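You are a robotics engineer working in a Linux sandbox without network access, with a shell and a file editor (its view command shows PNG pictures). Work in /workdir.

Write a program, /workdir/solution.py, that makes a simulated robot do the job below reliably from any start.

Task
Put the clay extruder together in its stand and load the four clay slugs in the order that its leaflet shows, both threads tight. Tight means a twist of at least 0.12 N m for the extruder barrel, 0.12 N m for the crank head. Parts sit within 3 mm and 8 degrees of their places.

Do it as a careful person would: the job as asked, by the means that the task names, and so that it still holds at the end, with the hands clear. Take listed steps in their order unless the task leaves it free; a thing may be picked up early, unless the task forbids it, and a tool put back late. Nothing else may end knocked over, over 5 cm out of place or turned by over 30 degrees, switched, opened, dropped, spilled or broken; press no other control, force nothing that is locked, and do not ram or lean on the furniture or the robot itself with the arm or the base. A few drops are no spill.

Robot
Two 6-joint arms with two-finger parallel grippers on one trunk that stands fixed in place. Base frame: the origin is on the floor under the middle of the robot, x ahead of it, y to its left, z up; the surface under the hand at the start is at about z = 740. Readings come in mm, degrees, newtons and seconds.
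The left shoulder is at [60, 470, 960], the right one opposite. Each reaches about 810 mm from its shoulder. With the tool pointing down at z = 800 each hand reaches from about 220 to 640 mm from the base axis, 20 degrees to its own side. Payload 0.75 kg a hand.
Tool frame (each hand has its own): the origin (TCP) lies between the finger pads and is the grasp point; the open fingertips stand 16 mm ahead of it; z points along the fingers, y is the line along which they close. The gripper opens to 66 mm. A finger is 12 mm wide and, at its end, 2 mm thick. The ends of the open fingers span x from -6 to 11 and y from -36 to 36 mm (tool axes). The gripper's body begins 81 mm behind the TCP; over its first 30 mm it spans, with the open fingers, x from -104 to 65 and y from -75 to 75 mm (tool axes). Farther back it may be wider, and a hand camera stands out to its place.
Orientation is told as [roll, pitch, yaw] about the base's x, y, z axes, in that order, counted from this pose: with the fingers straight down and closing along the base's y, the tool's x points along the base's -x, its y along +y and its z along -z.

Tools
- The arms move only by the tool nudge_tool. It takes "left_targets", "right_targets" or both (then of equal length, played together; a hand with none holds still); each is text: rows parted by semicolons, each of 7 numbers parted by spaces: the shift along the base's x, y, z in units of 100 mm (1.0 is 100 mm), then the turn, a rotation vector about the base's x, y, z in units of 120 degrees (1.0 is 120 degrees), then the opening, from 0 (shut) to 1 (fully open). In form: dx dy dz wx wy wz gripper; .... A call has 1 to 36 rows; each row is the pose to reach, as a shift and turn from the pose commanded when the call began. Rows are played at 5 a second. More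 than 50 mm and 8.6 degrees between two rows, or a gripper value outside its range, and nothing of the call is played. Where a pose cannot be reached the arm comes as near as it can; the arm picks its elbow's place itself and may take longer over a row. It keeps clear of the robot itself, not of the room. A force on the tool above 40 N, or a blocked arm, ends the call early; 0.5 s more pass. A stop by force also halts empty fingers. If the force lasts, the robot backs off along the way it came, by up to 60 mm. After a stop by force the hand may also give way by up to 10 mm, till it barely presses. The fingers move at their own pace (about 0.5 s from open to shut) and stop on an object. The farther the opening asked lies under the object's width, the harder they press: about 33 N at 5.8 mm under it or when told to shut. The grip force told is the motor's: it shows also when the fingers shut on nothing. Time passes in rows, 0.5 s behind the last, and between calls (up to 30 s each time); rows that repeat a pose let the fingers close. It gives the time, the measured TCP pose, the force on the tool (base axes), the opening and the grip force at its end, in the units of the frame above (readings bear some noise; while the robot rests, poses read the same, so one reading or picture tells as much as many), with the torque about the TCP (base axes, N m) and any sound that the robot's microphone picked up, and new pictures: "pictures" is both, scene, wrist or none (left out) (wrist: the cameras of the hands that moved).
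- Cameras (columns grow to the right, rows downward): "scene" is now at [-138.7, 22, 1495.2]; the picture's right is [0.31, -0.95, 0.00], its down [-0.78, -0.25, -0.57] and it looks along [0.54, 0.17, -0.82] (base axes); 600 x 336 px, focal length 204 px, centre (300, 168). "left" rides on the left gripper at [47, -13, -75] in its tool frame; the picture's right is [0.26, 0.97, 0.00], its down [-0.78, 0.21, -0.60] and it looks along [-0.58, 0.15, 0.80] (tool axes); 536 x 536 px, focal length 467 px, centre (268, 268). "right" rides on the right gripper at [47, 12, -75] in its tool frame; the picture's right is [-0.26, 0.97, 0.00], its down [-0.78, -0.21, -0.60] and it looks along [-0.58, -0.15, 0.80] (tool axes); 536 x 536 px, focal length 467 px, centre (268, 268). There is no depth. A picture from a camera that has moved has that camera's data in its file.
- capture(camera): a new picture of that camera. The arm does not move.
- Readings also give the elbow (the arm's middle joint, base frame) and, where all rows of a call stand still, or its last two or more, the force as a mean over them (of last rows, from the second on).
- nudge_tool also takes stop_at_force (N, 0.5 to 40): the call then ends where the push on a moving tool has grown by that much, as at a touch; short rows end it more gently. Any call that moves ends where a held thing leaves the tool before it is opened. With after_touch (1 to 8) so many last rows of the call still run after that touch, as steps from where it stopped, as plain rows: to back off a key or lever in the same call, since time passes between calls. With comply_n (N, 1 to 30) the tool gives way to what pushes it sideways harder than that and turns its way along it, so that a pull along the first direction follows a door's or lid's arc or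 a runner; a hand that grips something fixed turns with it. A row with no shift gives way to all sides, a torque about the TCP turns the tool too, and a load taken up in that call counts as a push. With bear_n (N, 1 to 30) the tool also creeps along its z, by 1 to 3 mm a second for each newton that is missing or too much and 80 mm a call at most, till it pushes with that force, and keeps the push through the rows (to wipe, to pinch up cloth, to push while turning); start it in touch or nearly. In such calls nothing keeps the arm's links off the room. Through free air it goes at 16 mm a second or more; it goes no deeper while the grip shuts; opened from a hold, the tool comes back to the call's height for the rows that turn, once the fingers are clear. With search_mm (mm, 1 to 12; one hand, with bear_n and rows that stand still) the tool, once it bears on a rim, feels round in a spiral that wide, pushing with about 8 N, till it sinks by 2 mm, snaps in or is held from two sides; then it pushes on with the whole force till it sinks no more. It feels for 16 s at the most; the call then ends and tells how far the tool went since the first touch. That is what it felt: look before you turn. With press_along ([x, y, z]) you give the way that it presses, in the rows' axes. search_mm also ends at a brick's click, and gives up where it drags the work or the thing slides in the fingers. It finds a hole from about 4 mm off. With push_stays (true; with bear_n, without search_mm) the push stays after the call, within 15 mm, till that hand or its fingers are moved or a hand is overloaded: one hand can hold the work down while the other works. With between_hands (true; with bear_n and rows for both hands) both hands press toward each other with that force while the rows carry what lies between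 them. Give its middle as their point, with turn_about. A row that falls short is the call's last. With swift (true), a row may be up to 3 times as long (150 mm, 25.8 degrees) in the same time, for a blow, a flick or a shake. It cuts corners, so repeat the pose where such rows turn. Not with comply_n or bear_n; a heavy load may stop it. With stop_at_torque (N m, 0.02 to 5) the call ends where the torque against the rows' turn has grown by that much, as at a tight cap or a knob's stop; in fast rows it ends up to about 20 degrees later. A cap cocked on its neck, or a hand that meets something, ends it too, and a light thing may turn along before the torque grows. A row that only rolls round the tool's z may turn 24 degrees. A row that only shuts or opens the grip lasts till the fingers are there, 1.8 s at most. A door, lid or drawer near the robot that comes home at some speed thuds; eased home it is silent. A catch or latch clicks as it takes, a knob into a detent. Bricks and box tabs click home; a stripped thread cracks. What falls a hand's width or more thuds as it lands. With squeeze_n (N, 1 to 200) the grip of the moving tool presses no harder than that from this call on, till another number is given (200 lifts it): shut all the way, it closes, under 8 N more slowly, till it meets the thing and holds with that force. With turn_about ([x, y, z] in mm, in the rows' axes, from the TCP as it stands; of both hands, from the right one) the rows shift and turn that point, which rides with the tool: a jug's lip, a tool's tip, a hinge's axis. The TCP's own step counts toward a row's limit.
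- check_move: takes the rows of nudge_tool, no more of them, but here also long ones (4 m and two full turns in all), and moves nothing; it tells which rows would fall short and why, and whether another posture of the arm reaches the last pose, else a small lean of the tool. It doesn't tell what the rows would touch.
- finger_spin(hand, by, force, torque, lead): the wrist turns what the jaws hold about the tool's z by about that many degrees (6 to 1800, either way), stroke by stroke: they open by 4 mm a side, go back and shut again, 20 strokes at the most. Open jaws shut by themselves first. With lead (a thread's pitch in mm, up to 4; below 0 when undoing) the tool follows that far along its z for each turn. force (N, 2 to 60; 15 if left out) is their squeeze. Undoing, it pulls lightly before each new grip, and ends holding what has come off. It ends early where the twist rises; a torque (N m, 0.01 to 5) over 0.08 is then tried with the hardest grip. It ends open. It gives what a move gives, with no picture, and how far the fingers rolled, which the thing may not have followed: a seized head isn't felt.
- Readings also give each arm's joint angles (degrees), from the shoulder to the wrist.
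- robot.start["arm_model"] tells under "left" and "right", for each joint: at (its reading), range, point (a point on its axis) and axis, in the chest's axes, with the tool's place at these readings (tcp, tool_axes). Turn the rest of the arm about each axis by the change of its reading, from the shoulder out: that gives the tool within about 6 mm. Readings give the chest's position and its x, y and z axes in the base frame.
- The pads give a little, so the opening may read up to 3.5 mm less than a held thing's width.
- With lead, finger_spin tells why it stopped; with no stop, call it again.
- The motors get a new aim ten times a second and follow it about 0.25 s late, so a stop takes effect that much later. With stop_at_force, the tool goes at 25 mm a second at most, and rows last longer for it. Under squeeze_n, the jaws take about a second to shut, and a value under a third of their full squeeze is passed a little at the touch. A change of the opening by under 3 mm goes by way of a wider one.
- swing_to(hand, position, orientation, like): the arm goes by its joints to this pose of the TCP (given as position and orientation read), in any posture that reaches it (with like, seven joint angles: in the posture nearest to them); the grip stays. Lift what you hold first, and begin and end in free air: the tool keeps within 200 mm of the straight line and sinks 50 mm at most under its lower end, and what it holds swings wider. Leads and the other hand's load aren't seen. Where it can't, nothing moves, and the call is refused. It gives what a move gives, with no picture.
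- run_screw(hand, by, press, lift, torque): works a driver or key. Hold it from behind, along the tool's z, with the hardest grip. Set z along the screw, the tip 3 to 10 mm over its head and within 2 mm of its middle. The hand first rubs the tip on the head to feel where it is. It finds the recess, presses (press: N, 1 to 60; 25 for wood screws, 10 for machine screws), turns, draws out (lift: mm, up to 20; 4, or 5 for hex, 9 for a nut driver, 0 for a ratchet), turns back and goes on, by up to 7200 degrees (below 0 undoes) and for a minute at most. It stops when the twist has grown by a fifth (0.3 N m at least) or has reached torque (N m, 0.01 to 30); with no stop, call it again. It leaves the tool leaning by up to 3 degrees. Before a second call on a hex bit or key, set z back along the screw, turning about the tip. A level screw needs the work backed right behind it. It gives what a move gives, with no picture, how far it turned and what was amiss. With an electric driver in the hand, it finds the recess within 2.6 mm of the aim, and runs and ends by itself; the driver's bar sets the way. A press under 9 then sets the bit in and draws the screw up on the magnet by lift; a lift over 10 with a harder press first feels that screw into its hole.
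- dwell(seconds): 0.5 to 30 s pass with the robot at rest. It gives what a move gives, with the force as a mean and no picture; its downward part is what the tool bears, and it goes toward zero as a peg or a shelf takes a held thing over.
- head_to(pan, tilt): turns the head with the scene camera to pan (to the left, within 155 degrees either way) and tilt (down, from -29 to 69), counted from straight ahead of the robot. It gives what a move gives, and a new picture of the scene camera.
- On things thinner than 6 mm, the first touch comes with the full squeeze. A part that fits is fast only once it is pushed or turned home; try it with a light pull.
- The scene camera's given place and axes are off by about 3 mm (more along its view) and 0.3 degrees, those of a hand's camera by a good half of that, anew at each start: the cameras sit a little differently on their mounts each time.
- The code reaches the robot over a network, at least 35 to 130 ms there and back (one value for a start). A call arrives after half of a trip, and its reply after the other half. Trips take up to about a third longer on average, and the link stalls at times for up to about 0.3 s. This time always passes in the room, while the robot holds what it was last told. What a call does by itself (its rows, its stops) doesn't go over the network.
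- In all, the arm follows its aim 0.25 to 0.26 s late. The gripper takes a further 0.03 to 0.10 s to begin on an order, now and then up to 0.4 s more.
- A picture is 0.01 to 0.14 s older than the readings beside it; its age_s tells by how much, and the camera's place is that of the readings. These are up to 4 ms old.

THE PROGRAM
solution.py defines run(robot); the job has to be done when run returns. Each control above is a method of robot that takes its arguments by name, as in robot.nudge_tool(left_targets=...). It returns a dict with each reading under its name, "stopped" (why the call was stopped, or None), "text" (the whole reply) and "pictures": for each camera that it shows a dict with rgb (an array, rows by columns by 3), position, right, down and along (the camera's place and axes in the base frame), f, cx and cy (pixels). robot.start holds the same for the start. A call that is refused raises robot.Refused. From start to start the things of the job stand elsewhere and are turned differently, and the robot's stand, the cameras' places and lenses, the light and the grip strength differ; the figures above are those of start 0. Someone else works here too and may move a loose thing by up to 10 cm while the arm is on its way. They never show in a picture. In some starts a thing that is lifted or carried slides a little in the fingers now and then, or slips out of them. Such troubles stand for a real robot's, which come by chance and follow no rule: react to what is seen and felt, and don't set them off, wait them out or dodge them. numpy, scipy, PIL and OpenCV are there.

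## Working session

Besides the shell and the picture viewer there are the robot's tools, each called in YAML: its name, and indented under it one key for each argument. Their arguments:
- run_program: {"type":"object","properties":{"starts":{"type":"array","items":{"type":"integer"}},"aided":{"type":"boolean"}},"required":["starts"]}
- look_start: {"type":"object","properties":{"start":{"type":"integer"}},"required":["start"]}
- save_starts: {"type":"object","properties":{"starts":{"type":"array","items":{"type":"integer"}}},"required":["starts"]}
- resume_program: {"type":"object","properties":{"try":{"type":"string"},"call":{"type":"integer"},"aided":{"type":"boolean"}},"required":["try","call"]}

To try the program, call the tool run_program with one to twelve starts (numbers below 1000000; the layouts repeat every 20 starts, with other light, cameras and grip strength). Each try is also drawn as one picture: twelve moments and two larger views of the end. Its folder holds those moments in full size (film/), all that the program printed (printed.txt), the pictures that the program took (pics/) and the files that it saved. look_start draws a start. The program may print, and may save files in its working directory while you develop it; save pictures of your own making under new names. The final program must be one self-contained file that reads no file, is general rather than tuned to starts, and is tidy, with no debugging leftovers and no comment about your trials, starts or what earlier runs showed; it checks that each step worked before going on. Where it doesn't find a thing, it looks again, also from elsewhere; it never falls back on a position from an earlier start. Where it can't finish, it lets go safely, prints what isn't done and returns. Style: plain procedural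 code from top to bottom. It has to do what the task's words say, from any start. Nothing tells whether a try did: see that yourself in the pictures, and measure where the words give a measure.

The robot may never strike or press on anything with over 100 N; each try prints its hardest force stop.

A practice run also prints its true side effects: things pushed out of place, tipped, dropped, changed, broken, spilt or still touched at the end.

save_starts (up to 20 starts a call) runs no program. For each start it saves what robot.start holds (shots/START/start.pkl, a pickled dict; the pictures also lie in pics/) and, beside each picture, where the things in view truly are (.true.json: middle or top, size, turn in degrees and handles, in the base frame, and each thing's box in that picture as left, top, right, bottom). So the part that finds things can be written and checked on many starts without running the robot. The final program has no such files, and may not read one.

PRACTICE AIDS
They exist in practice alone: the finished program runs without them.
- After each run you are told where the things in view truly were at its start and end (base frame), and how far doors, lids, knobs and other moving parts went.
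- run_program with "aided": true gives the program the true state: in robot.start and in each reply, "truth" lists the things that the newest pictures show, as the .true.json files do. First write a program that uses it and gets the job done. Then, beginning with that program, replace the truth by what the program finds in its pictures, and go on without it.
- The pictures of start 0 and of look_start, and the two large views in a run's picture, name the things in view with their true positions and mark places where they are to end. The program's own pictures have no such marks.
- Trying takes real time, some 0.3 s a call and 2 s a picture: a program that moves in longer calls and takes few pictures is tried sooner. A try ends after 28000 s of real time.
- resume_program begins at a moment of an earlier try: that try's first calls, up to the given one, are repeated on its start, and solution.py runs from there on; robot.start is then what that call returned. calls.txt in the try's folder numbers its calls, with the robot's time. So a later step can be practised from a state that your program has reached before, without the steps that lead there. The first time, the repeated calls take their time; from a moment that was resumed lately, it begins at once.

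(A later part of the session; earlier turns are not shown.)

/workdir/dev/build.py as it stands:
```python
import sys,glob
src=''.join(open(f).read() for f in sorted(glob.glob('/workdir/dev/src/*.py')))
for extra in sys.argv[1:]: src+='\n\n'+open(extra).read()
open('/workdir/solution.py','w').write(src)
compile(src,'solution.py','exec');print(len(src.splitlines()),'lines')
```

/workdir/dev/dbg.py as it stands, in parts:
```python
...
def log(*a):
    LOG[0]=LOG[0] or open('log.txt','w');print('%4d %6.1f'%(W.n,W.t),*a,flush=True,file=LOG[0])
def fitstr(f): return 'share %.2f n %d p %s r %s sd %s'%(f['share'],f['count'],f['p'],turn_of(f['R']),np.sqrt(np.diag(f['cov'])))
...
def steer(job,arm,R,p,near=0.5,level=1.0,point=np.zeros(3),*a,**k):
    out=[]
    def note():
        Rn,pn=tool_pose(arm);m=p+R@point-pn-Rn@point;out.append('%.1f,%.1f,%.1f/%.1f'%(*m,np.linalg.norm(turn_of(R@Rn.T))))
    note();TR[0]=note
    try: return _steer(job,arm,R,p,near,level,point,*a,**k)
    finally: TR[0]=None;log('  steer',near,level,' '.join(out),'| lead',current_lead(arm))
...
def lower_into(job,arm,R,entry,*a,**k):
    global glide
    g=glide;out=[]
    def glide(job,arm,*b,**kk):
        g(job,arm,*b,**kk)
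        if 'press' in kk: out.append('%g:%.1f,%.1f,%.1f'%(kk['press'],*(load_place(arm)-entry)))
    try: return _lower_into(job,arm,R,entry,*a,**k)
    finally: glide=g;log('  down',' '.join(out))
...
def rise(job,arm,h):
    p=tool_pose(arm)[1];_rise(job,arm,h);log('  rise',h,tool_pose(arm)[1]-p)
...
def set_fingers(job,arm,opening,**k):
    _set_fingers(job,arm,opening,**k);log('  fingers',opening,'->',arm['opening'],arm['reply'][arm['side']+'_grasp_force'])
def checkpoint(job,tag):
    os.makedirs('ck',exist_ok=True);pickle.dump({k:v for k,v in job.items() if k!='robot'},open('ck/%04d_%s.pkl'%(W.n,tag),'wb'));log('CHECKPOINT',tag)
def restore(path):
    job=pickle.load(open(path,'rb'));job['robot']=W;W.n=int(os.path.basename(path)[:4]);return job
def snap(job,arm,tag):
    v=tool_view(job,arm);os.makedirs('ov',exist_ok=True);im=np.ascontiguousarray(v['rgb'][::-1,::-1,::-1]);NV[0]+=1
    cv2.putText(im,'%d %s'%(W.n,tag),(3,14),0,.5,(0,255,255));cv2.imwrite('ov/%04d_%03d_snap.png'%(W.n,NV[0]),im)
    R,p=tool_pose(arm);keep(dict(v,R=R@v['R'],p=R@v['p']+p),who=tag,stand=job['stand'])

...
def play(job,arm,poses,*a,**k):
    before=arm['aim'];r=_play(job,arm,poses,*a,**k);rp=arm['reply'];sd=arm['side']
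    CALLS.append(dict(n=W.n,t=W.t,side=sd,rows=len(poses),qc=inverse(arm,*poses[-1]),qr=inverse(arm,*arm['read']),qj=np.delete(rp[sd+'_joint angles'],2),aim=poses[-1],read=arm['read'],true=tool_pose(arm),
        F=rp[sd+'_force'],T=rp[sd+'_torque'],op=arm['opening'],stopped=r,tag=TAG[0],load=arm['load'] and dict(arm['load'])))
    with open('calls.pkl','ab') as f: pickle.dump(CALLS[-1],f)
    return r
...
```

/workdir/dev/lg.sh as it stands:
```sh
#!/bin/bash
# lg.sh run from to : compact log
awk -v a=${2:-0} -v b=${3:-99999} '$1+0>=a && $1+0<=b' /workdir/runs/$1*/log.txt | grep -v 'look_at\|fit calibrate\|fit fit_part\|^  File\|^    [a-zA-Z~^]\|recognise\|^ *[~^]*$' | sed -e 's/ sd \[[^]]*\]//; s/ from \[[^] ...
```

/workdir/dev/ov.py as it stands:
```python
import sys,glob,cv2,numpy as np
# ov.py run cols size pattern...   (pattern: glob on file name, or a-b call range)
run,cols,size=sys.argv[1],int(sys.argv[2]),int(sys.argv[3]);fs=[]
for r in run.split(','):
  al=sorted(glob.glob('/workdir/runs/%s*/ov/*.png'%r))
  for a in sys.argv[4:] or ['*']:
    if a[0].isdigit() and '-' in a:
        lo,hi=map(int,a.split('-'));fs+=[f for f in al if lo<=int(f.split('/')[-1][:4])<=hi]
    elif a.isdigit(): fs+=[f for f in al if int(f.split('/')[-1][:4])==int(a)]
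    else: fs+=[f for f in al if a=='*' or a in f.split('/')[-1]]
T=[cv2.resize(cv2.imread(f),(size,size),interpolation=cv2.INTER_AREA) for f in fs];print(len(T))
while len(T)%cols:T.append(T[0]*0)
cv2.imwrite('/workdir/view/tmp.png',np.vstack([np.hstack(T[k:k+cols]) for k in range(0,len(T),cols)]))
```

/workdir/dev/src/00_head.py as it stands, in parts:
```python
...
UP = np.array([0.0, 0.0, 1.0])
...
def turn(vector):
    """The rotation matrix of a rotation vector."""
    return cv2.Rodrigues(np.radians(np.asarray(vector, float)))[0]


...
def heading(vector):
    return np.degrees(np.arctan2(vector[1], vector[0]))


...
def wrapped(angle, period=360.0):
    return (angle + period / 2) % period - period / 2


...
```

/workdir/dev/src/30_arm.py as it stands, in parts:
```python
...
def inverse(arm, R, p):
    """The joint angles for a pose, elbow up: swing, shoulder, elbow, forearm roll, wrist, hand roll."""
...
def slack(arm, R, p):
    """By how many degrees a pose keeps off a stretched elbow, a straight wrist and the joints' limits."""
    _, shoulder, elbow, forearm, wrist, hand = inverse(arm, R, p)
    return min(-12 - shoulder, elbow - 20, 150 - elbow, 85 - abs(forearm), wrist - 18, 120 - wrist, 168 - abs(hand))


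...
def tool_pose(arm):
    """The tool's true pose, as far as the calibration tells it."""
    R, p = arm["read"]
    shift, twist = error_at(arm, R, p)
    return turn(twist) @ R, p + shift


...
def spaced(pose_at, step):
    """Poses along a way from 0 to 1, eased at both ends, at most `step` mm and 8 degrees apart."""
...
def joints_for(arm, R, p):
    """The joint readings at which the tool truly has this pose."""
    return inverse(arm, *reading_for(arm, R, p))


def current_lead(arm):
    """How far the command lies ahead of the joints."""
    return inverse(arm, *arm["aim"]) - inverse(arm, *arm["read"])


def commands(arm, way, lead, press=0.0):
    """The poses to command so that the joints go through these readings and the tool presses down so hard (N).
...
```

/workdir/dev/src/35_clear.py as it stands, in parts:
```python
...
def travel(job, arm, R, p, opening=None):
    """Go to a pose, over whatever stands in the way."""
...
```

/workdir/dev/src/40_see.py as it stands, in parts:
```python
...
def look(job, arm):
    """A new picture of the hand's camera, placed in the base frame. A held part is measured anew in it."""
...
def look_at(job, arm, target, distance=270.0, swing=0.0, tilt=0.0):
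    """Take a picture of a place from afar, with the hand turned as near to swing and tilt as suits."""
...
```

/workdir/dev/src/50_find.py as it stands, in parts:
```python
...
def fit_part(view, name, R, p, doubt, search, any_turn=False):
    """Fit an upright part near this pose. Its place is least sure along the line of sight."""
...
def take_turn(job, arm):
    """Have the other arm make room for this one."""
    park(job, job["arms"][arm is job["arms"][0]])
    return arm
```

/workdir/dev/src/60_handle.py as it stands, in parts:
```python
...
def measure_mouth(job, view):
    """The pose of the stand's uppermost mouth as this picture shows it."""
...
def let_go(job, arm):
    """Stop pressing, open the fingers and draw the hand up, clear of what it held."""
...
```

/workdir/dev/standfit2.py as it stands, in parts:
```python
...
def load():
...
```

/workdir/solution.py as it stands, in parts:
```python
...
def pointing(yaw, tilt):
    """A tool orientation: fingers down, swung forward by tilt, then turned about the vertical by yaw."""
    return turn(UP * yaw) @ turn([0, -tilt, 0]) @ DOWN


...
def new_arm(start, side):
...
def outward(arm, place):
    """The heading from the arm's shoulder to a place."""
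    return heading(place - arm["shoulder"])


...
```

View /workdir/view/tmp.png

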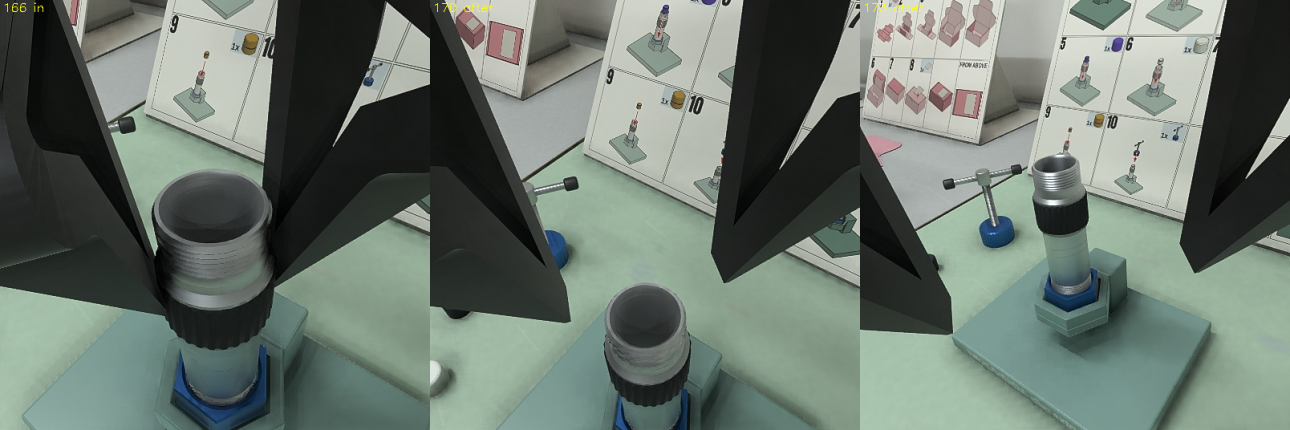

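```bash
cd /workdir && cat > dev/e3.py <<'EOF'
def state(arm,tag):
    r=arm['reply'];s=arm['side'];R,p=tool_pose(arm)
    log(tag,'tcp',p,'yaw %.1f'%heading(R[:,1]),'F',np.array(r[s+'_force']),'T',r[s+'_torque'],'lead',current_lead(arm),'op',arm['opening'])
def swung(pose,centre,angle,sink=0):
    T=turn(UP*angle);return T@pose[0],centre+T@(pose[1]-centre)-UP*sink
@guarded
def run(robot):
    job=restore('/workdir/runs/013_start0/ck/0166_in.pkl')
    arm=[a for a in job['arms'] if a['load']][0]
    look(job,arm)
    centre=job['entry'][1];base=tool_pose(arm)
    ok=[a for a in range(-180,181,5) if slack(arm,*swung(base,centre,a))>4];log('range',ok[0],ok[-1],len(ok))
    lo,hi=max(ok[0],-60),min(ok[-1],60)
    def go(a,b,press=0,sink=0,z=0,**k):
        way=[joints_for(arm,*q) for q in spaced(lambda s:swung(base,centre,a+(b-a)*s,z+sink*s),30)]
        return play(job,arm,commands(arm,way,arm['lead'],press),**k)
    a=0;z=0
    for n in range(16):
        r=go(a,lo,2,(a-lo)/360*1.5,z,stop_at_torque=0.3);state(arm,'stroke %d'%n);z+=(a-lo)/360*1.5
        b=heading(tool_pose(arm)[0][:,1])-heading(base[0][:,1])
        set_fingers(job,arm,44)
        go(wrapped(b),hi,0,0,z);a=hi
        steer(job,arm,*swung(base,centre,hi,z),1.5,1.5,tries=2)
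        arm['load']=None
        v=look(job,arm);f=fit_part(v,'barrel',np.eye(3),centre-UP*(3.3+z),2,8);log('barrel',fitstr(f))
        if r: break
        set_fingers(job,arm,0,squeeze_n=15)
    checkpoint(job,'screwed')
    rise(job,arm,50)
    look_at(job,arm,job['stand'][1]+UP*90,230,0,24);snap(job,arm,'after')
EOF
python3 dev/build.py dev/dbg.py dev/e3.py
```

```text
1201 lines
```

resume_program:
  try: "013_start0"
  call: 166

```text
start 0: the program ran to its end; ended at 446 s after 79 calls; force stops 0; side effects: none; picture: runs/014_start0/film.png
truly, at the start (base frame, mm): extruder nozzle middle [539.0, 13.0, 749.0], turned 169.0 degrees; die disc middle [497.0, -235.0, 757.0], turned -88.0 degrees; purple clay slug middle [379.0, -153.0, 747.0], turned -7.0 degrees; white clay slug middle [370.0, 121.0, 747.0], turned -46.0 degrees; black clay slug middle [413.0, 156.0, 747.0], turned -100.0 degrees; extruder barrel middle [552.0, -161.0, 783.0], turned -97.0 degrees; crank head middle [485.0, 137.0, 779.0], turned 54.0 degrees; extruder stand middle [425.0, -15.0, 765.0], turned -90.0 degrees; label middle [393.0, 323.0, 802.0], turned -90.0 degrees; die rest middle [497.0, -235.0, 747.0], turned -88.0 degrees; oval teal stone middle [365.0, -335.0, 745.0], turned -90.0 degrees; label stand middle [395.0, 323.0, 771.0], turned -90.0 degrees; small daisy stone middle [330.0, -382.0, 745.0], turned -70.0 degrees; purple teardrop stone middle [398.0, -384.0, 745.0], turned -115.0 degrees; pink mailer right inner wall middle [343.0, 413.0, 741.0], turned to -0.0 degrees (shut 90.0, open 0.0); extruder leaflet middle [696.0, 1.0, 873.0], turned -93.0 degrees
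truly, at the end (base frame, mm): extruder nozzle middle [420.0, -33.0, 809.0], turned 143.0 degrees; white clay slug middle [370.0, 121.0, 747.0], turned -46.0 degrees; extruder barrel middle [398.0, -61.0, 787.0], turned 0.0 degrees; crank head middle [485.0, 137.0, 779.0], turned 54.0 degrees; extruder stand middle [425.0, -15.0, 765.0], turned -90.0 degrees; label middle [393.0, 323.0, 802.0], turned -90.0 degrees; pink mailer right outer wall middle [343.0, 475.0, 741.0], turned to -0.0 degrees (shut 90.0, open 0.0); pink mailer right wall top middle [343.0, 444.0, 741.0], turned to -0.0 degrees (shut 90.0, open 0.0); pink mailer right inner wall middle [343.0, 413.0, 741.0], turned to -0.0 degrees (shut 90.0, open 0.0); die rest middle [497.0, -235.0, 747.0], turned -88.0 degrees; pink mailer right front ear middle [265.0, 484.0, 741.0], turned to -0.0 degrees (shut 90.0, open 0.0); pink mailer right back ear middle [421.0, 484.0, 741.0], turned to 0.0 degrees (shut 90.0, open 0.0); label stand middle [395.0, 323.0, 771.0], turned -90.0 degrees; pink mailer middle [343.0, 585.0, 741.0], turned -90.0 degrees; pink mailer front wall middle [263.0, 585.0, 741.0], turned to 0.0 degrees (shut 90.0, open 0.0); pink mailer back wall middle [423.0, 585.0, 741.0], turned to -0.0 degrees (shut 90.0, open 0.0)
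truly, parts that move: pink mailer right inner wall turns from 90 (shut) to 0 (open) degrees: -0 at the start, -0 to -0 on the way, -0 at the end; pink mailer right outer wall turns from 90 (shut) to 0 (open) degrees: -0 at the start, -0 to -0 on the way, -0 at the end; pink mailer right wall top turns from 90 (shut) to 0 (open) degrees: -0 at the start, -0 to -0 on the way, -0 at the end; pink mailer right front ear turns from 90 (shut) to 0 (open) degrees: -0 at the start, -0 to -0 on the way, -0 at the end; pink mailer right back ear turns from 90 (shut) to 0 (open) degrees: 0 at the start, 0 to 0 on the way, 0 at the end; pink mailer front wall turns from 90 (shut) to 0 (open) degrees: 0 at the start, 0 to 0 on the way, 0 at the end; pink mailer back wall turns from 90 (shut) to 0 (open) degrees: -0 at the start, -0 to -0 on the way, -0 at the end
```

```bash
cd /workdir && dev/lg.sh 014_start0 | grep -v 'fingers 44' | head -50; python3 dev/ov.py 014_start0 6 220 '*'
```

```text
 167 264.8 fit measure_load share 0.91 n 283 p [4.5 0.2 9.3] r [48.1 -164.1 -3.8]
 167 264.8 range -80 80 33
 168 268.3 stroke 0 tcp [425.6 -11.6 866.1] yaw 82.1 F [-10. -15.5 9.1] T [0.26, 0.05, 0.13] lead [0. 1.8 -0.3 0. 0.2 0.8] op 27.0
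 172 276.4 steer 1.5 1.5 1.0,2.8,7.4/1.3 0.7,0.9,6.9/0.7 0.1,0.1,2.9/0.3 
 173 277.2 barrel share 0.85 n 404 p [423.7 -11. 797.5] r [-0.2 -0. -0.]
 174 279.5 fingers 0 -> 28.8 12.6
 175 284.7 stroke 1 tcp [423.1 -10.8 856.2] yaw 82.1 F [-11.1 -15.6 4.2] T [0.5, -0.07, 0.07] lead [-0.1 1.2 -0.4 0.1 0.1 0.3] op 27.1
 179 292.8 steer 1.5 1.5 2.2,1.3,10.9/0.9 1.2,0.6,3.7/0.7 -0.9,-0.8,0.1/0.3 
 180 293.6 barrel share 0.85 n 402 p [423.5 -11.1 796.9] r [-0.2 -0.1 -0.]
 181 295.9 fingers 0 -> 29.1 13.2
 182 301.9 stroke 2 tcp [425.1 -11.3 859.9] yaw 82.2 F [-11.5 -17.4 6.6] T [0.31, -0.08, 0.11] lead [0. 1.3 -0.2 0. -0.2 0.7] op 28.7
 186 309.9 steer 1.5 1.5 1.6,1.3,8.9/1.0 -0.0,0.7,5.5/0.5 -1.1,0.4,3.4/0.3 
 187 310.7 barrel share 0.82 n 400 p [423.6 -11.2 796.4] r [-0.3 -0.1 -0.]
 188 312.9 fingers 0 -> 29.3 13.0
 189 317.8 stroke 3 tcp [424.1 -11. 856.6] yaw 82.5 F [-11.6 -17.7 5.4] T [0.47, -0.1, 0.14] lead [0.1 1.3 -0.1 0.1 0. 0.7] op 26.9
 193 325.8 steer 1.5 1.5 2.8,1.4,10.9/0.8 1.3,0.0,3.2/0.5 -0.9,-0.8,0.9/0.1 
 194 326.6 barrel share 0.85 n 405 p [423.6 -11.3 795.9] r [-0.3 -0.1 -0.]
 195 328.8 fingers 0 -> 29.2 12.6
 196 334.5 stroke 4 tcp [425.1 -11.8 857.4] yaw 82.0 F [-11.4 -15.7 4.7] T [0.46, -0.13, 0.06] lead [-0. 1.6 -0.7 0.1 0.5 0.3] op 28.7
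 200 342.4 steer 1.5 1.5 0.6,3.0,10.4/1.0 -0.4,1.7,4.5/0.9 -0.9,-0.6,-1.2/0.4 
 201 343.2 barrel share 0.82 n 398 p [423.2 -11.1 795.3] r [-0.2 0. -0.]
 202 345.4 fingers 0 -> 29.4 12.4
 203 351.5 stroke 5 tcp [423.5 -10.9 856.9] yaw 82.3 F [-11.7 -18.1 6.2] T [0.43, -0.03, 0.06] lead [0.1 1.4 -0.4 0.2 -0.1 0.4] op 27.0
 207 359.6 steer 1.5 1.5 3.3,-0.1,10.7/0.9 -0.9,0.8,6.5/0.3 0.5,1.8,4.7/0.7 
 208 360.4 barrel share 0.84 n 409 p [423.2 -11.3 795.] r [-0.4 -0.1 0.]
 209 362.5 fingers 0 -> 29.2 13.0
 210 367.4 stroke 6 tcp [424.5 -11.4 857.8] yaw 82.0 F [-12.3 -17.8 5.7] T [0.33, -0.11, 0.08] lead [0.1 1.5 -0.8 0.3 0.1 0.4] op 28.0
 214 375.3 steer 1.5 1.5 3.8,-0.9,6.9/0.6 -1.5,-0.3,-1.2/0.0 -1.8,-0.5,-1.5/0.1 
 215 376.1 barrel share 0.82 n 397 p [423.7 -11.3 794.5] r [-0.4 -0.1 -0.]
 216 378.4 fingers 0 -> 29.2 13.4
 217 383.3 stroke 7 tcp [423.3 -11. 855.2] yaw 82.5 F [-12. -16.8 5.4] T [0.51, -0.04, 0.11] lead [-0. 1.3 -0.5 -0.1 0.3 0.6] op 26.9
 221 391.2 steer 1.5 1.5 2.4,2.5,8.8/1.1 -1.1,-1.3,0.7/0.4 -0.9,-1.1,-0.3/0.2 
 222 392.1 barrel share 0.83 n 405 p [423.5 -11.5 794.2] r [-0.3 -0.1 -0.]
 223 394.4 fingers 0 -> 29.1 12.0
 224 400.1 stroke 8 tcp [422.5 -11.6 851.9] yaw 82.3 F [-12.1 -16.1 6.6] T [0.45, -0.04, 0.12] lead [-0.1 1.3 -0.1 -0. 0. 0.6] op 27.1
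 227 407.4 steer 1.5 1.5 4.3,4.0,13.6/1.2 -0.9,0.5,-1.3/0.3 
 228 408.2 barrel share 0.85 n 395 p [423.9 -11.1 793.8] r [-0.2 -0. -0.]
 229 410.5 fingers 0 -> 29.1 13.0
 230 415.4 stroke 9 tcp [425.4 -10.7 853.7] yaw 83.1 F [-14.7 -20.6 3.5] T [0.36, -0.09, 0.31] lead [0.1 0.7 -0. -0. -0.5 1.6] op 28.1
 233 423.5 steer 1.5 1.5 1.2,-0.7,5.0/0.2 -0.3,-1.5,-1.4/0.2 
 234 424.3 barrel share 0.83 n 398 p [423.5 -11.1 793.4] r [-0.4 0. -0.]
 235 426.6 fingers 0 -> 29.1 12.3
 236 431.2 STOP nudge_tool stopped in row 16 (right hand): the held thing left the tool; the commanded pose is now the measured one
 236 431.2 TEXT nudge_tool stopped in row 16 (right hand): the held thing left the tool; the commanded pose is now the measured one
 236 431.2 stroke 10 tcp [424.1 -13.6 845.] yaw 121.5 F [10.4 12.3 1.1] T [-0.3, 0.15, 0.03] lead [0. 0. 0. 0. 0. 0.] op 5.0
 240 437.6 steer 1.5 1.5 -2.6,-1.2,-2.3/1.4 -3.5,-0.7,-1.3/0.6 0.9,1.0,7.0/0.9 
 241 438.4 barrel share 0.18 n 380 p [426. -12.7 791.7] r [0.2 0. -0.]
 241 438.4 CHECKPOINT screwed
 242 440.7 rise 50 [-7.4 -7.6 45.1]
13
```

View /workdir/view/tmp.png

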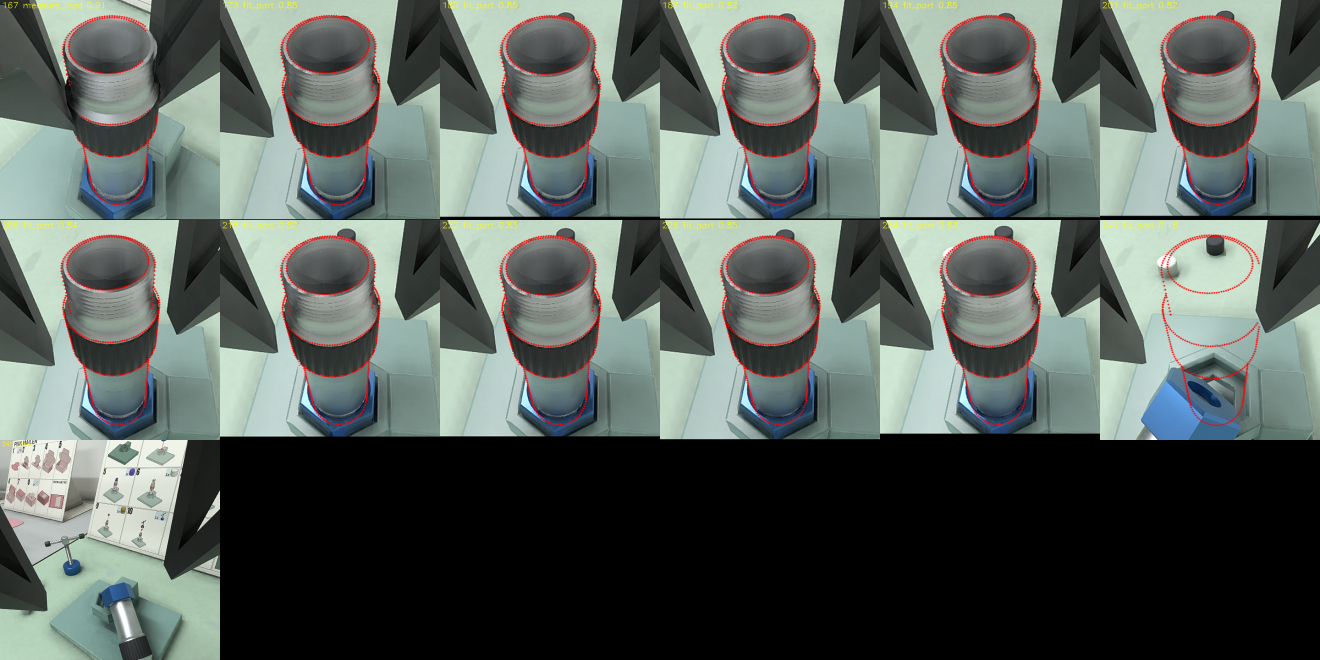

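```bash
cd /workdir && cat dev/table.py; cat dev/t.py; python3 - <<'EOF'
import pickle
s=pickle.load(open('/workdir/shots/0/start.pkl','rb'))
m=s['arm_model']['right'];import numpy as np
print([np.round(np.linalg.norm(np.subtract(a,b)),1) for a,b in((m['point'][1],m['point'][3]),(m['point'][3],m['point'][5]),(m['point'][5],m['tcp']))],m['range'],m['at'])
EOF
```

```text
import json,glob,pickle
for s in range(20):
    th={}
    for c in ['scene','left','right']:
        for t in json.load(open(f'shots/{s}/pics/000_{c}.true.json'))['things']:
            th[t['name']]=t
    st=pickle.load(open(f'shots/{s}/start.pkl','rb'))
    print('---',s,st['left_position'],st['right_position'],st['head pan, tilt'],st['chest position'],st['pictures']['scene']['position'],st['pictures']['scene']['f'],st['pictures']['left']['f'],st['pictures']['right']['f'], st['arm_model']['left']['point'][1])
    for n,t in sorted(th.items()):
        if any(k in n for k in ['extruder','slug','die','crank']):
            print('   ',n,t['centre'],t.get('size'),t.get('yaw'),t.get('foot_top_z'))
    print('    others:',[(n,t['centre'][:2]) for n,t in th.items() if not any(k in n for k in ['extruder','slug','die','crank'])])
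from fing import *
polys={87:POLY,89:[[(140,240),(189,355),(195,395),(90,380)],[(430,275),(349,357),(333,319),(345,190)]],
 90:[[(200,290),(230,360),(241,388),(140,360)],[(390,280),(313,365),(299,326),(305,200)]],
 88:[[(95,240),(151,363),(155,406),(50,395)],[(470,265),(383,349),(366,311),(385,180)]]}
for run,h,off in(('006_start0','right',0),('005_start11','right',-46),('005_start11','left',-23)):
    st,log=pickle.load(open(f'runs/{run}/log.pkl','rb'));D=[]
    for i in (87,88,89,90):
        r=log[i+off]['r'];c=corners(r['pictures'][h],h,polys[i]);D.append((r[h+'_opening'],c[[0,1,2,3,6,7,8,9]].reshape(4,2),r))
    for k,sg in enumerate((-1,-1,1,1)):
        def f(X):
            o=[]
            for g,c,r in D[:3 if k<1 else 4]:
                s=1 if h=='right' else -1
                uv=535-proj(r['pictures'][h],toolcam(r,h),np.array([X[0],-s*sg*(X[1]+g/2),X[2]]))
                if h=='left':uv[0]=535-uv[0]
                o.append(uv-c[k])
            return np.concatenate(o)
        s=least_squares(f,[0,0,16],loss='soft_l1');print(run,h,'ABCD'[k],s.x,np.abs(s.fun).max().round(1))
[np.float64(305.9), np.float64(300.0), np.float64(199.7)] [[-175.0, 175.0], [-104.0, 70.0], [0.0, 0.0], [2.0, 178.0], [-175.0, 175.0], [-105.0, 126.0], [-175.0, 175.0]] [52.1, 18.31, 0.0, 80.09, -0.02, 82.42, 52.04]
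```

```bash
cd /workdir && python3 dev/build.py && cat > dev/an14.py <<'EOF'
import sys,json,pickle;sys.path.insert(0,'/workdir')
from solution import *
def mint(arm,p):
    for t in range(0,50,2):
        if slack(arm,pointing(outward(arm,p),t),p)>=4: return t
    return 99
def rng(arm,p,t):
    return max([a for a in range(0,170,5) if all(slack(arm,pointing(outward(arm,p)+b,t),p)>=2 for b in range(-a,a+1,5))],default=-1)
for s in range(20):
    th={}
    for c in ['scene','left','right']:
        for t in json.load(open(f'shots/{s}/pics/000_{c}.true.json'))['things']: th[t['name']]=np.array(t['centre'])
    st=pickle.load(open(f'shots/{s}/start.pkl','rb'));A=[new_arm(st,k) for k in('left','right')]
    S=th['extruder stand'];o='%2d %s'%(s,S[:2].astype(int))
    for n,z,z0 in(('extruder barrel',864,808),('crank head',942,822)):
        put=[mint(a,np.r_[S[:2],z]) for a in A];b=int(np.argmin(put))
        pk=[mint(a,np.r_[th[n][:2],z0]) for a in A] if n in th else None
        o+=' | %s %s pick %s put %s rng %s'%(n[-6:],th[n][:2].astype(int) if pk else '',pk,put,[rng(A[b],np.r_[S[:2],z],t) for t in(0,4,8,12,16,20,24)])
    print(o.replace(', ',','))
EOF
python3 dev/an14.py
```

```text
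1061 lines
 0 [425 -15] | barrel [ 552 -161] pick [99,0] put [8,0] rng [165,95,90,90,90,90,85] | k head [485 137] pick [0,99] put [12,6] rng [-1,-1,50,65,70,75,75]
 1 [425 -15] | barrel [254 104] pick [0,6] put [8,0] rng [165,95,90,90,90,90,85] | k head [513 129] pick [0,99] put [12,6] rng [-1,-1,50,65,70,75,75]
 2 [475  85] | barrel [ 351 -195] pick [99,0] put [0,32] rng [165,165,130,115,105,105,100] | k head [350 110] pick [0,18] put [2,38] rng [165,90,90,90,90,85,85]
 3 [475 -15] | barrel [384   6] pick [0,0] put [16,10] rng [-1,-1,-1,40,55,60,65] | k head [456 142] pick [0,48] put [22,16] rng [-1,-1,-1,-1,25,45,50]
 4 [425  85] | barrel [298  55] pick [0,0] put [0,24] rng [165,165,165,160,160,140,130] | k head [459 239] pick [0,99] put [0,28] rng [165,165,165,150,130,120,115]
 5 [425  35] | barrel [238  74] pick [0,0] put [0,12] rng [165,165,125,110,105,100,100] | k head [ 498 -181] pick [99,0] put [2,18] rng [-1,80,85,85,85,85,85]
 6 [475  35] | barrel [515 191] pick [0,99] put [6,20] rng [-1,-1,55,65,70,75,75] | k head [440 178] pick [0,99] put [12,26] rng [-1,-1,-1,35,50,60,65]
 7 [425 135] | barrel [489 -67] pick [32,0] put [0,38] rng [165,165,160,160,160,160,160] | k head [516 269] pick [0,99] put [0,42] rng [165,165,165,160,160,165,155]
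 8 [375 -15] | barrel [318 116] pick [0,16] put [0,0] rng [165,120,100,95,95,90,90] | k head [425 119] pick [0,32] put [6,0] rng [165,155,115,105,100,100,95]
 9 [425  85] | barrel [341 -25] pick [0,0] put [0,24] rng [165,165,165,160,160,140,130] | k head [421 242] pick [0,99] put [0,28] rng [165,165,165,150,130,120,115]
10 [425  85] | barrel [449 207] pick [0,99] put [0,24] rng [165,165,165,160,160,140,130] | k head [523 206] pick [0,99] put [0,28] rng [165,165,165,150,130,120,115]
11 [375 -65] | barrel [417 118] pick [0,32] put [12,0] rng [165,165,160,160,160,160,155] | k head [489  43] pick [6,24] put [16,0] rng [165,165,165,165,165,140,130]
12 [375  85] | barrel [464  -3] pick [10,8] put [0,16] rng [165,165,160,160,160,160,160] | k head [377 257] pick [0,99] put [0,22] rng [165,165,165,165,165,165,150]
13 [425  85] | barrel [533 -19] pick [28,20] put [0,24] rng [165,165,165,160,160,140,130] | k head [422 223] pick [0,99] put [0,28] rng [165,165,165,150,130,120,115]
14 [425 -15] | barrel [ 307 -176] pick [32,0] put [8,0] rng [165,95,90,90,90,90,85] | k head [314  55] pick [0,0] put [14,6] rng [-1,-1,50,65,70,75,75]
15 [ 425 -115] | barrel [ 552 -388] pick [99,0] put [32,0] rng [165,165,160,160,160,160,160] | k head [439  62] pick [0,20] put [36,0] rng [165,165,165,165,165,150,135]
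16 [475  85] | barrel [371  21] pick [0,0] put [0,32] rng [165,165,130,115,105,105,100] | k head [369 326] pick [0,99] put [2,38] rng [165,90,90,90,90,85,85]
17 [425 -15] | barrel [528 -93] pick [99,4] put [8,0] rng [165,95,90,90,90,90,85] | k head [415 123] pick [0,32] put [14,6] rng [-1,-1,50,65,70,75,75]
18 [475  35] | barrel [ 395 -236] pick [99,0] put [6,20] rng [-1,-1,55,65,70,75,75] | k head [555 225] pick [0,99] put [12,26] rng [-1,-1,-1,35,50,55,60]
19 [425  85] | barrel [ 349 -110] pick [18,0] put [0,24] rng [165,165,165,160,160,140,130] | k head [413 312] pick [0,99] put [0,28] rng [165,165,165,150,130,120,115]
```

```bash
cd /workdir && cat > dev/e3.py <<'EOF'
def state(arm,tag):
    r=arm['reply'];s=arm['side'];R,p=tool_pose(arm)
    log(tag,'tcp',p,'roll %.1f'%inverse(arm,*arm['read'])[5],'F',np.array(r[s+'_force']),'T',r[s+'_torque'][2],'lead',current_lead(arm),'op',arm['opening'])
def roll(job,arm,by,step=8,**k):
    R,p=arm['aim'];n=int(np.ceil(abs(by)/step))
    return play(job,arm,[(R@turn(UP*by*(i+1)/n),p) for i in range(n)],**k)
@guarded
def run(robot):
    job=restore('/workdir/runs/012_start11/ck/0139_hover.pkl');job['seats']['nozzle']=42.
    arm=[a for a in job['arms'] if a['load']][0]
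    R_mouth,entry=measure_mouth(job,look(job,arm))
    R=R_mouth@turn(UP*(-59.39-heading(R_mouth[:,0])))
    lower_into(job,arm,R,entry,6,1)
    let_go(job,arm)
    job['seats']['barrel']=55.5
    arm=take_turn(job,job['arms'][1])
    foot=job['stand'][1]+UP*55.5
    def gp(foot,yaw): R=pointing(yaw,0);return R,foot+UP*59-R@[0.5,0,9]
    yaw=outward(arm,foot)+150
    R,p=gp(foot,yaw);log(inverse(arm,R,p))
    travel(job,arm,R,p+UP*70,66);steer(job,arm,R,p+UP*20,2,4)
    f=fit_part(look(job,arm),'barrel',np.eye(3),foot,3,16)
    steer(job,arm,*gp(f['p'],yaw),0.8,1.5)
    checkpoint(job,'ready')
    for n in range(3):
        f=fit_part(look(job,arm),'barrel',np.eye(3),f['p'],2,8);log('barrel',fitstr(f),'in tool',(f['p']-tool_pose(arm)[1])@tool_pose(arm)[0])
        set_fingers(job,arm,0,squeeze_n=30);state(arm,'gripped')
        for k in range(2):
            r=roll(job,arm,150,stop_at_torque=0.15);state(arm,'stroke %d'%n)
        set_fingers(job,arm,48,squeeze_n=200)
        f=fit_part(look(job,arm),'barrel',np.eye(3),f['p'],2,8);log('barrel',fitstr(f),'in tool',(f['p']-tool_pose(arm)[1])@tool_pose(arm)[0])
        roll(job,arm,-300,20)
    checkpoint(job,'nearly')
    set_fingers(job,arm,0,squeeze_n=30);state(arm,'gripped')
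    for k in range(30):
        r=roll(job,arm,10,2,stop_at_torque=0.1);state(arm,'step')
        if r: break
    checkpoint(job,'seated')
    for k in range(14):
        r=roll(job,arm,2);state(arm,'fine')
    set_fingers(job,arm,48,squeeze_n=200)
    f=fit_part(look(job,arm),'barrel',np.eye(3),f['p'],2,8);log('barrel',fitstr(f))
    rise(job,arm,50)
    look_at(job,arm,job['stand'][1]+UP*90,230,0,24);snap(job,arm,'after')
EOF
python3 dev/build.py dev/dbg.py dev/e3.py
```

```text
1215 lines
```

resume_program:
  try: "012_start11"
  call: 139

```text
start 11: the program ran to its end; ended at 392 s after 87 calls; force stops 0; side effects: none; picture: runs/015_start11/film.png
truly, at the start (base frame, mm): extruder nozzle middle [492.0, -127.0, 749.0], turned -9.0 degrees; die disc middle [311.0, -198.0, 757.0], turned -105.0 degrees; purple clay slug middle [279.0, 29.0, 747.0], turned 128.0 degrees; pink clay slug middle [298.0, 93.0, 747.0], turned 103.0 degrees; brass piston middle [490.0, -177.0, 748.0], turned -103.0 degrees; extruder barrel middle [417.0, 118.0, 783.0], turned -132.0 degrees; crank head middle [489.0, 43.0, 779.0], turned -140.0 degrees; die rest middle [311.0, -198.0, 747.0], turned -105.0 degrees; extruder stand middle [375.0, -65.0, 765.0], turned -90.0 degrees; label middle [343.0, 273.0, 802.0], turned -90.0 degrees; round yellow stone middle [380.0, -385.0, 745.0], turned -105.0 degrees; oval teal stone middle [315.0, -385.0, 745.0], turned -90.0 degrees; extruder leaflet middle [666.0, -114.0, 873.0], turned -96.0 degrees; label stand middle [345.0, 273.0, 771.0], turned -90.0 degrees; purple teardrop stone middle [348.0, -434.0, 745.0], turned -115.0 degrees; square pink stone middle [415.0, -432.0, 745.0], turned -80.0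 degrees
truly, at the end (base frame, mm): extruder nozzle middle [422.0, -64.0, 809.0], turned -96.0 degrees; die disc middle [420.0, -64.0, 810.0], turned -85.0 degrees; purple clay slug middle [279.0, 29.0, 747.0], turned 128.0 degrees; pink clay slug middle [298.0, 93.0, 747.0], turned 103.0 degrees; brass piston middle [490.0, -177.0, 748.0], turned -103.0 degrees; extruder barrel middle [451.0, -67.0, 779.0], turned -45.0 degrees; crank head middle [489.0, 43.0, 779.0], turned -140.0 degrees; die rest middle [311.0, -198.0, 747.0], turned -105.0 degrees; extruder stand middle [375.0, -65.0, 765.0], turned -90.0 degrees; pink mailer right back ear middle [371.0, 434.0, 741.0], turned to 0.0 degrees (shut 90.0, open 0.0); pink mailer right outer wall middle [293.0, 425.0, 741.0], turned to -0.0 degrees (shut 90.0, open 0.0); pink mailer back wall middle [373.0, 535.0, 741.0], turned to -0.0 degrees (shut 90.0, open 0.0); pink mailer middle [293.0, 535.0, 741.0], turned -90.0 degrees; pink mailer right wall top middle [293.0, 394.0, 741.0], turned to -0.0 degrees (shut 90.0, open 0.0); label middle [343.0, 273.0, 802.0], turned -90.0 degrees; pink mailer right inner wall middle [293.0, 363.0, 741.0], turned to -0.0 degrees (shut 90.0, open 0.0)
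truly, parts that move: pink mailer right back ear turns from 90 (shut) to 0 (open) degrees: 0 at the start, 0 to 0 on the way, 0 at the end; pink mailer right outer wall turns from 90 (shut) to 0 (open) degrees: -0 at the start, -0 to -0 on the way, -0 at the end; pink mailer back wall turns from 90 (shut) to 0 (open) degrees: -0 at the start, -0 to -0 on the way, -0 at the end; pink mailer right inner wall turns from 90 (shut) to 0 (open) degrees: -0 at the start, -0 to -0 on the way, -0 at the end; pink mailer right front ear turns from 90 (shut) to 0 (open) degrees: -0 at the start, -0 to -0 on the way, -0 at the end; pink mailer right lid wing turns from 90 (shut) to 0 (open) degrees: 0 at the start, 0 to 0 on the way, 0 at the end; pink mailer right wall top turns from 90 (shut) to 0 (open) degrees: -0 at the start, -0 to -0 on the way, -0 at the end
```

```bash
cd /workdir && dev/lg.sh 015_start11 >/dev/null; grep -v 'look_at\|fit fit_part' runs/015_start11/log.txt | sed -e 's/ sd \[[^]]*\]//; s/ from \[[^]]*\]//; s/| lead.*//; s/  */ /g; s/\[ /[/g; s/ \]/]/g' | cut -c1-200
```

```text
 140 240.6 fit measure_load share 0.86 n 299 p [2.1 -0.2 6.9] r [-62.8 -153.6 8.5]
 140 240.6 fit measure_mouth share 0.91 n 464 p [373.9 -61.4 800.9] r [-0.4 -0.1 0.4]
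 140 240.6 measure_mouth -> (R[-0.4 -0.1 0.1] [373.8 -61.4 801.1])
 142 243.8 steer 1.5 3 26.8,16.1,-5.5/1.1 1.6,6.7,-7.4/0.8 -0.1,0.0,-1.1/0.1 
 147 248.1 steer 0.6 1.3 -0.1,-0.0,-7.6/0.1 -2.1,-0.5,-5.3/0.3 -1.3,-1.3,-2.3/0.1 -0.2,-0.9,-0.4/0.1 0.4,-0.3,2.6/0.3 0.3,0.3,-0.6/0.4 
 152 253.0 down 0:-0.5,-0.7,3.1 0.5:-0.4,-0.7,2.9 1:-0.1,-0.3,2.0 1:-0.1,0.1,0.7 1:-0.1,0.1,0.3
 152 253.0 lower_into left R[-0.3 -0.3 -59.4] [373.8 -61.4 801.1] 6 1 -> -0.30
 152 253.0 let_go left
 154 254.9 fingers 42 -> 41.7 0.1
 155 256.7 rise 51 [-4.1 7.2 51.3]
 156 261.4 [52.4 -40.9 59.9 0. 71. -150.]
 158 270.9 steer 2 4 0.1,3.1,-51.7/1.6 0.1,-0.5,-0.3/1.3 
 164 276.4 steer 0.8 1.5 -0.0,-1.6,-15.5/1.3 1.7,0.2,1.7/0.5 0.6,0.9,1.6/0.5 0.2,1.0,1.4/0.5 -1.0,-0.1,1.3/0.3 -0.4,0.6,1.1/0.3 
 164 276.4 CHECKPOINT ready
 165 277.2 barrel share 0.80 n 398 p [374.4 -63.8 798.6] r [0.4 -0. 0.] in tool [0.8 -0.7 65.8]
 166 279.0 fingers 0 -> 26.7 33.2
 166 279.0 gripped tcp [374.1 -64. 864.9] roll -146.8 F [7.1 10. 0.5] T -0.04 lead [-0. -2. 1.4 0. -2.2 0.1] op 26.7
 167 286.1 stroke 0 tcp [374.5 -65.2 864.3] roll 2.5 F [7.3 10.3 -0.2] T -0.02 lead [0.2 -1.4 0.2 -0.4 -0.8 0.9] op 26.7
 168 290.9 stroke 0 tcp [372.8 -64.8 869.2] roll 153.3 F [-1.1 -3. -1.1] T -0.01 lead [-0.3 -1.1 0.7 0.7 -1.9 0.] op 26.7
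 169 292.1 fingers 48 -> 47.8 0.0
 170 292.8 barrel share 0.80 n 375 p [374. -63.5 797.3] r [0.6 0.3 -0.] in tool [-0.3 0.1 72.2]
 172 297.5 barrel share 0.83 n 368 p [374.4 -63.9 797.3] r [0.4 -0.1 0.] in tool [-0.4 -0.2 74.]
 173 299.1 fingers 0 -> 28.7 33.8
 173 299.1 gripped tcp [375. -64.8 871.7] roll -146.8 F [-5.9 -9.1 -0.1] T -0.03 lead [0.1 -1.1 1.2 0.1 -2.3 0.1] op 28.7
 174 305.4 stroke 1 tcp [376. -64. 871.2] roll 2.5 F [8.6 11.2 4.2] T 0.01 lead [0.3 -0.8 0.5 -0.2 -1. 0.8] op 28.7
 175 310.2 stroke 1 tcp [373.7 -65.8 872.4] roll 153.0 F [-7.2 -11.3 0.1] T 0.12 lead [-0.2 -0.5 0.3 0.6 -1.6 0.3] op 28.7
 176 311.4 fingers 48 -> 47.9 0.0
 177 312.1 barrel share 0.81 n 360 p [373.8 -63.6 796.1] r [0.4 0.3 -0.] in tool [1. -1.5 76.5]
 179 316.8 barrel share 0.85 n 348 p [374.5 -63.9 796.2] r [0.4 -0.1 -0.] in tool [-1.1 0.6 79.6]
 180 318.3 fingers 0 -> 26.9 33.0
 180 318.3 gripped tcp [374.9 -64.4 875.8] roll -146.5 F [-0.1 -0.7 3.6] T -0.03 lead [0.1 -0.5 1. -0. -2.1 -0.1] op 26.9
 181 323.9 stroke 2 tcp [377. -63. 875.8] roll 2.5 F [6.7 6.9 6.8] T 0.01 lead [0.3 -0.3 0.6 -0.2 -0.9 0.8] op 26.5
 182 329.8 stroke 2 tcp [375.3 -65.2 875.8] roll 153.1 F [-10. -15. -0.3] T 0.06 lead [-0. -0.4 0.7 0.6 -1.9 0.2] op 26.5
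 183 331.0 fingers 48 -> 47.5 0.0
 184 331.8 barrel share 0.81 n 343 p [373.8 -63.8 795.] r [0.2 0.5 -0.] in tool [-1. -2.8 81.2]
 185 335.7 CHECKPOINT nearly
 186 336.9 fingers 0 -> 26.6 33.1
 186 336.9 gripped tcp [374.3 -63.6 877.1] roll -146.8 F [-5.8 -6.4 0.7] T 0.0 lead [-0. -0.4 1.1 0. -2.2 0.1] op 26.6
 187 339.2 step tcp [374.6 -63.6 876.9] roll -137.4 F [-9.6 -13.5 -0.2] T 0.09 lead [0. -0.5 1.1 0. -2.2 0.7] op 26.6
 188 340.8 step tcp [374.8 -63.7 876.7] roll -127.2 F [-6.9 -9.8 0.2] T 0.09 lead [0. -0.5 1.1 0.1 -2.1 0.5] op 26.6
 189 342.4 step tcp [375.1 -63.8 876.7] roll -117.2 F [-8.3 -10.3 0.3] T 0.04 lead [0. -0.5 1.1 0.1 -2.2 0.5] op 26.6
 190 343.9 step tcp [375.9 -63.8 876.6] roll -107.2 F [-4.1 -7. 0.6] T 0.04 lead [0.1 -0.6 1.2 0.1 -2.1 0.5] op 26.7
 191 345.5 step tcp [376.4 -64.5 876.4] roll -97.5 F [-7.5 -13.5 0.1] T 0.05 lead [0.3 -0.6 1.2 -0.3 -2.1 0.9] op 26.7
 192 347.1 step tcp [376.5 -64.6 876.4] roll -87.6 F [-0.5 -3.7 2.7] T 0.06 lead [0.4 -0.5 1.1 -0.3 -2. 0.9] op 26.7
 193 349.0 step tcp [376.6 -64.4 876.4] roll -77.2 F [9.1 9.7 11.] T 0.08 lead [0.3 -0.5 1. -0.3 -1.9 0.6] op 26.7
 194 350.6 step tcp [376.5 -64.5 876.4] roll -67.6 F [6.3 6.6 8.1] T 0.1 lead [0.3 -0.5 1. -0.3 -2. 0.9] op 26.7
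 195 352.2 step tcp [376.2 -64.2 876.4] roll -57.6 F [4.8 5.4 7.3] T 0.03 lead [0.3 -0.4 0.9 -0.3 -1.8 0.9] op 26.7
 196 353.7 step tcp [376. -63.3 876.7] roll -47.6 F [7.2 8.3 7.4] T 0.02 lead [0.3 -0.4 1. -0.6 -1.7 0.9] op 26.7
 197 355.5 step tcp [376.1 -63.3 876.7] roll -37.7 F [0.7 1.9 5.2] T 0.04 lead [0.4 -0.4 1. -0.6 -1.7 1.] op 26.7
 198 357.9 step tcp [376.1 -63.3 876.6] roll -27.7 F [-1.7 -4.3 2.1] T 0.06 lead [0.4 -0.4 0.9 -0.6 -1.6 1.] op 26.7
 199 359.4 step tcp [376.2 -62.9 876.5] roll -17.7 F [5.3 7.9 5.5] T 0.01 lead [0.3 -0.3 0.8 -0.6 -1.3 1.] op 26.6
 200 361.0 step tcp [376.5 -62.8 876.4] roll -7.4 F [6.3 7.1 5.9] T -0.02 lead [0.3 -0.3 0.7 -0.6 -1.2 0.7] op 26.6
 201 362.6 step tcp [376.7 -63.4 876.5] roll 2.3 F [0.6 -2. 3.7] T 0.07 lead [0.3 -0.2 0.6 -0.4 -1.1 1.] op 26.6
 202 364.5 step tcp [376.7 -63.6 876.3] roll 12.3 F [1.9 0.9 4.6] T 0.16 lead [0.3 -0.1 0.3 -0.2 -0.8 1.1] op 26.6
 203 366.5 step tcp [376.6 -63.6 876.2] roll 22.0 F [0.3 -1.4 3.7] T 0.27 lead [0.2 -0.1 0.2 0.1 -0.7 1.3] op 26.6
 204 368.1 step tcp [376.6 -63.6 875.9] roll 31.4 F [9.2 10.9 8.9] T 0.4 lead [0.2 -0. 0.1 0.1 -0.6 1.9] op 26.7
 205 370.4 step tcp [375. -62.8 875.6] roll 41.6 F [3.3 3.4 6.2] T 0.46 lead [-0.1 -0. 0.1 0.3 -0.6 1.7] op 27.5
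 206 371.7 STOP nudge_tool stopped in row 4 (right hand): the held thing left the tool; the commanded pose is now the measured one
 206 371.7 TEXT nudge_tool stopped in row 4 (right hand): the held thing left the tool; the commanded pose is now the measured one
 206 371.7 step tcp [374.8 -62.8 875.6] roll 47.2 F [0. 0.3 0.1] T -0.03 lead [0. 0. 0. 0. 0. 0.] op 0.0
 206 371.7 CHECKPOINT seated
 207 372.5 fine tcp [374.9 -62.6 875.5] roll 49.1 F [6.2 8.6 2.9] T -0.01 lead [-0. -0. 0. -0. 0. 0.1] op 0.0
 208 373.2 fine tcp [375.1 -62.9 875.4] roll 51.3 F [-4.3 -6.5 -1.2] T 0.05 lead [-0.1 0. -0. 0.3 0.1 -0.1] op 0.0
 209 374.0 fine tcp [373.8 -62. 875.4] roll 52.8 F [-1.3 -2.1 -0.3] T 0.06 lead [-0.1 0. -0. -0.1 0.1 0.4] op 0.0
 210 374.8 fine tcp [374.2 -62.5 875.4] roll 55.2 F [-3.6 -5.7 -2.3] T 0.01 lead [-0.2 0. -0.1 0.2 0.1 -0.] op 0.0
 211 375.7 fine tcp [374.2 -61.9 875.4] roll 57.0 F [3.4 4.5 1.3] T 0.03 lead [-0.1 -0. 0. -0. 0.1 0.2] op 0.0
 212 376.5 fine tcp [374.4 -62.1 875.3] roll 59.0 F [-3.2 -3.9 -2.2] T 0.06 lead [-0.2 -0. -0. 0.2 0.1 0.2] op 0.0
 213 377.3 fine tcp [374.5 -62.4 875.4] roll 61.1 F [-6.1 -9.6 -2.1] T 0.0 lead [-0.2 -0.1 0.1 0.3 -0. 0.1] op 0.0
 214 378.0 fine tcp [374.7 -62.4 875.6] roll 63.3 F [2.3 2.2 1.3] T 0.01 lead [-0.2 -0.1 0.2 0.4 -0.1 -0.1] op 0.0
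 215 378.8 fine tcp [374.8 -62.2 875.6] roll 65.3 F [6.1 8.7 2.6] T -0.01 lead [-0.2 -0.1 0.2 0.4 -0.1 -0.1] op 0.0
 216 379.6 fine tcp [375. -62.1 875.6] roll 67.2 F [5.6 8. 1.4] T 0.0 lead [-0.2 -0.1 0.1 0.4 0. 0.] op 0.0
 217 380.4 fine tcp [374.8 -62.1 875.4] roll 69.6 F [0.1 -0.1 -0.5] T 0.0 lead [-0.3 -0.1 0.2 0.8 -0. -0.3] op 0.0
 218 381.1 fine tcp [373.7 -62. 875.7] roll 71.1 F [-1.4 -2. -0.8] T 0.07 lead [-0.3 -0. 0. 0.4 -0.1 0.1] op 0.0
 219 381.9 fine tcp [374. -62.4 875.7] roll 73.7 F [-3.6 -6.7 -1.4] T 0.05 lead [-0.4 -0. 0.1 0.7 -0.2 -0.5] op 0.0
 220 382.6 fine tcp [374.1 -62.3 875.7] roll 75.4 F [1.6 2.5 1.8] T -0.03 lead [-0.3 -0. 0.1 0.7 -0.1 -0.2] op 0.0
 221 384.0 fingers 48 -> 48.0 0.1
 222 384.8 barrel share 0.20 n 352 p [370.4 -60.1 794.3] r [0.1 0.3 0.]
 223 386.9 rise 50 [0.8 1.6 43.8]
```

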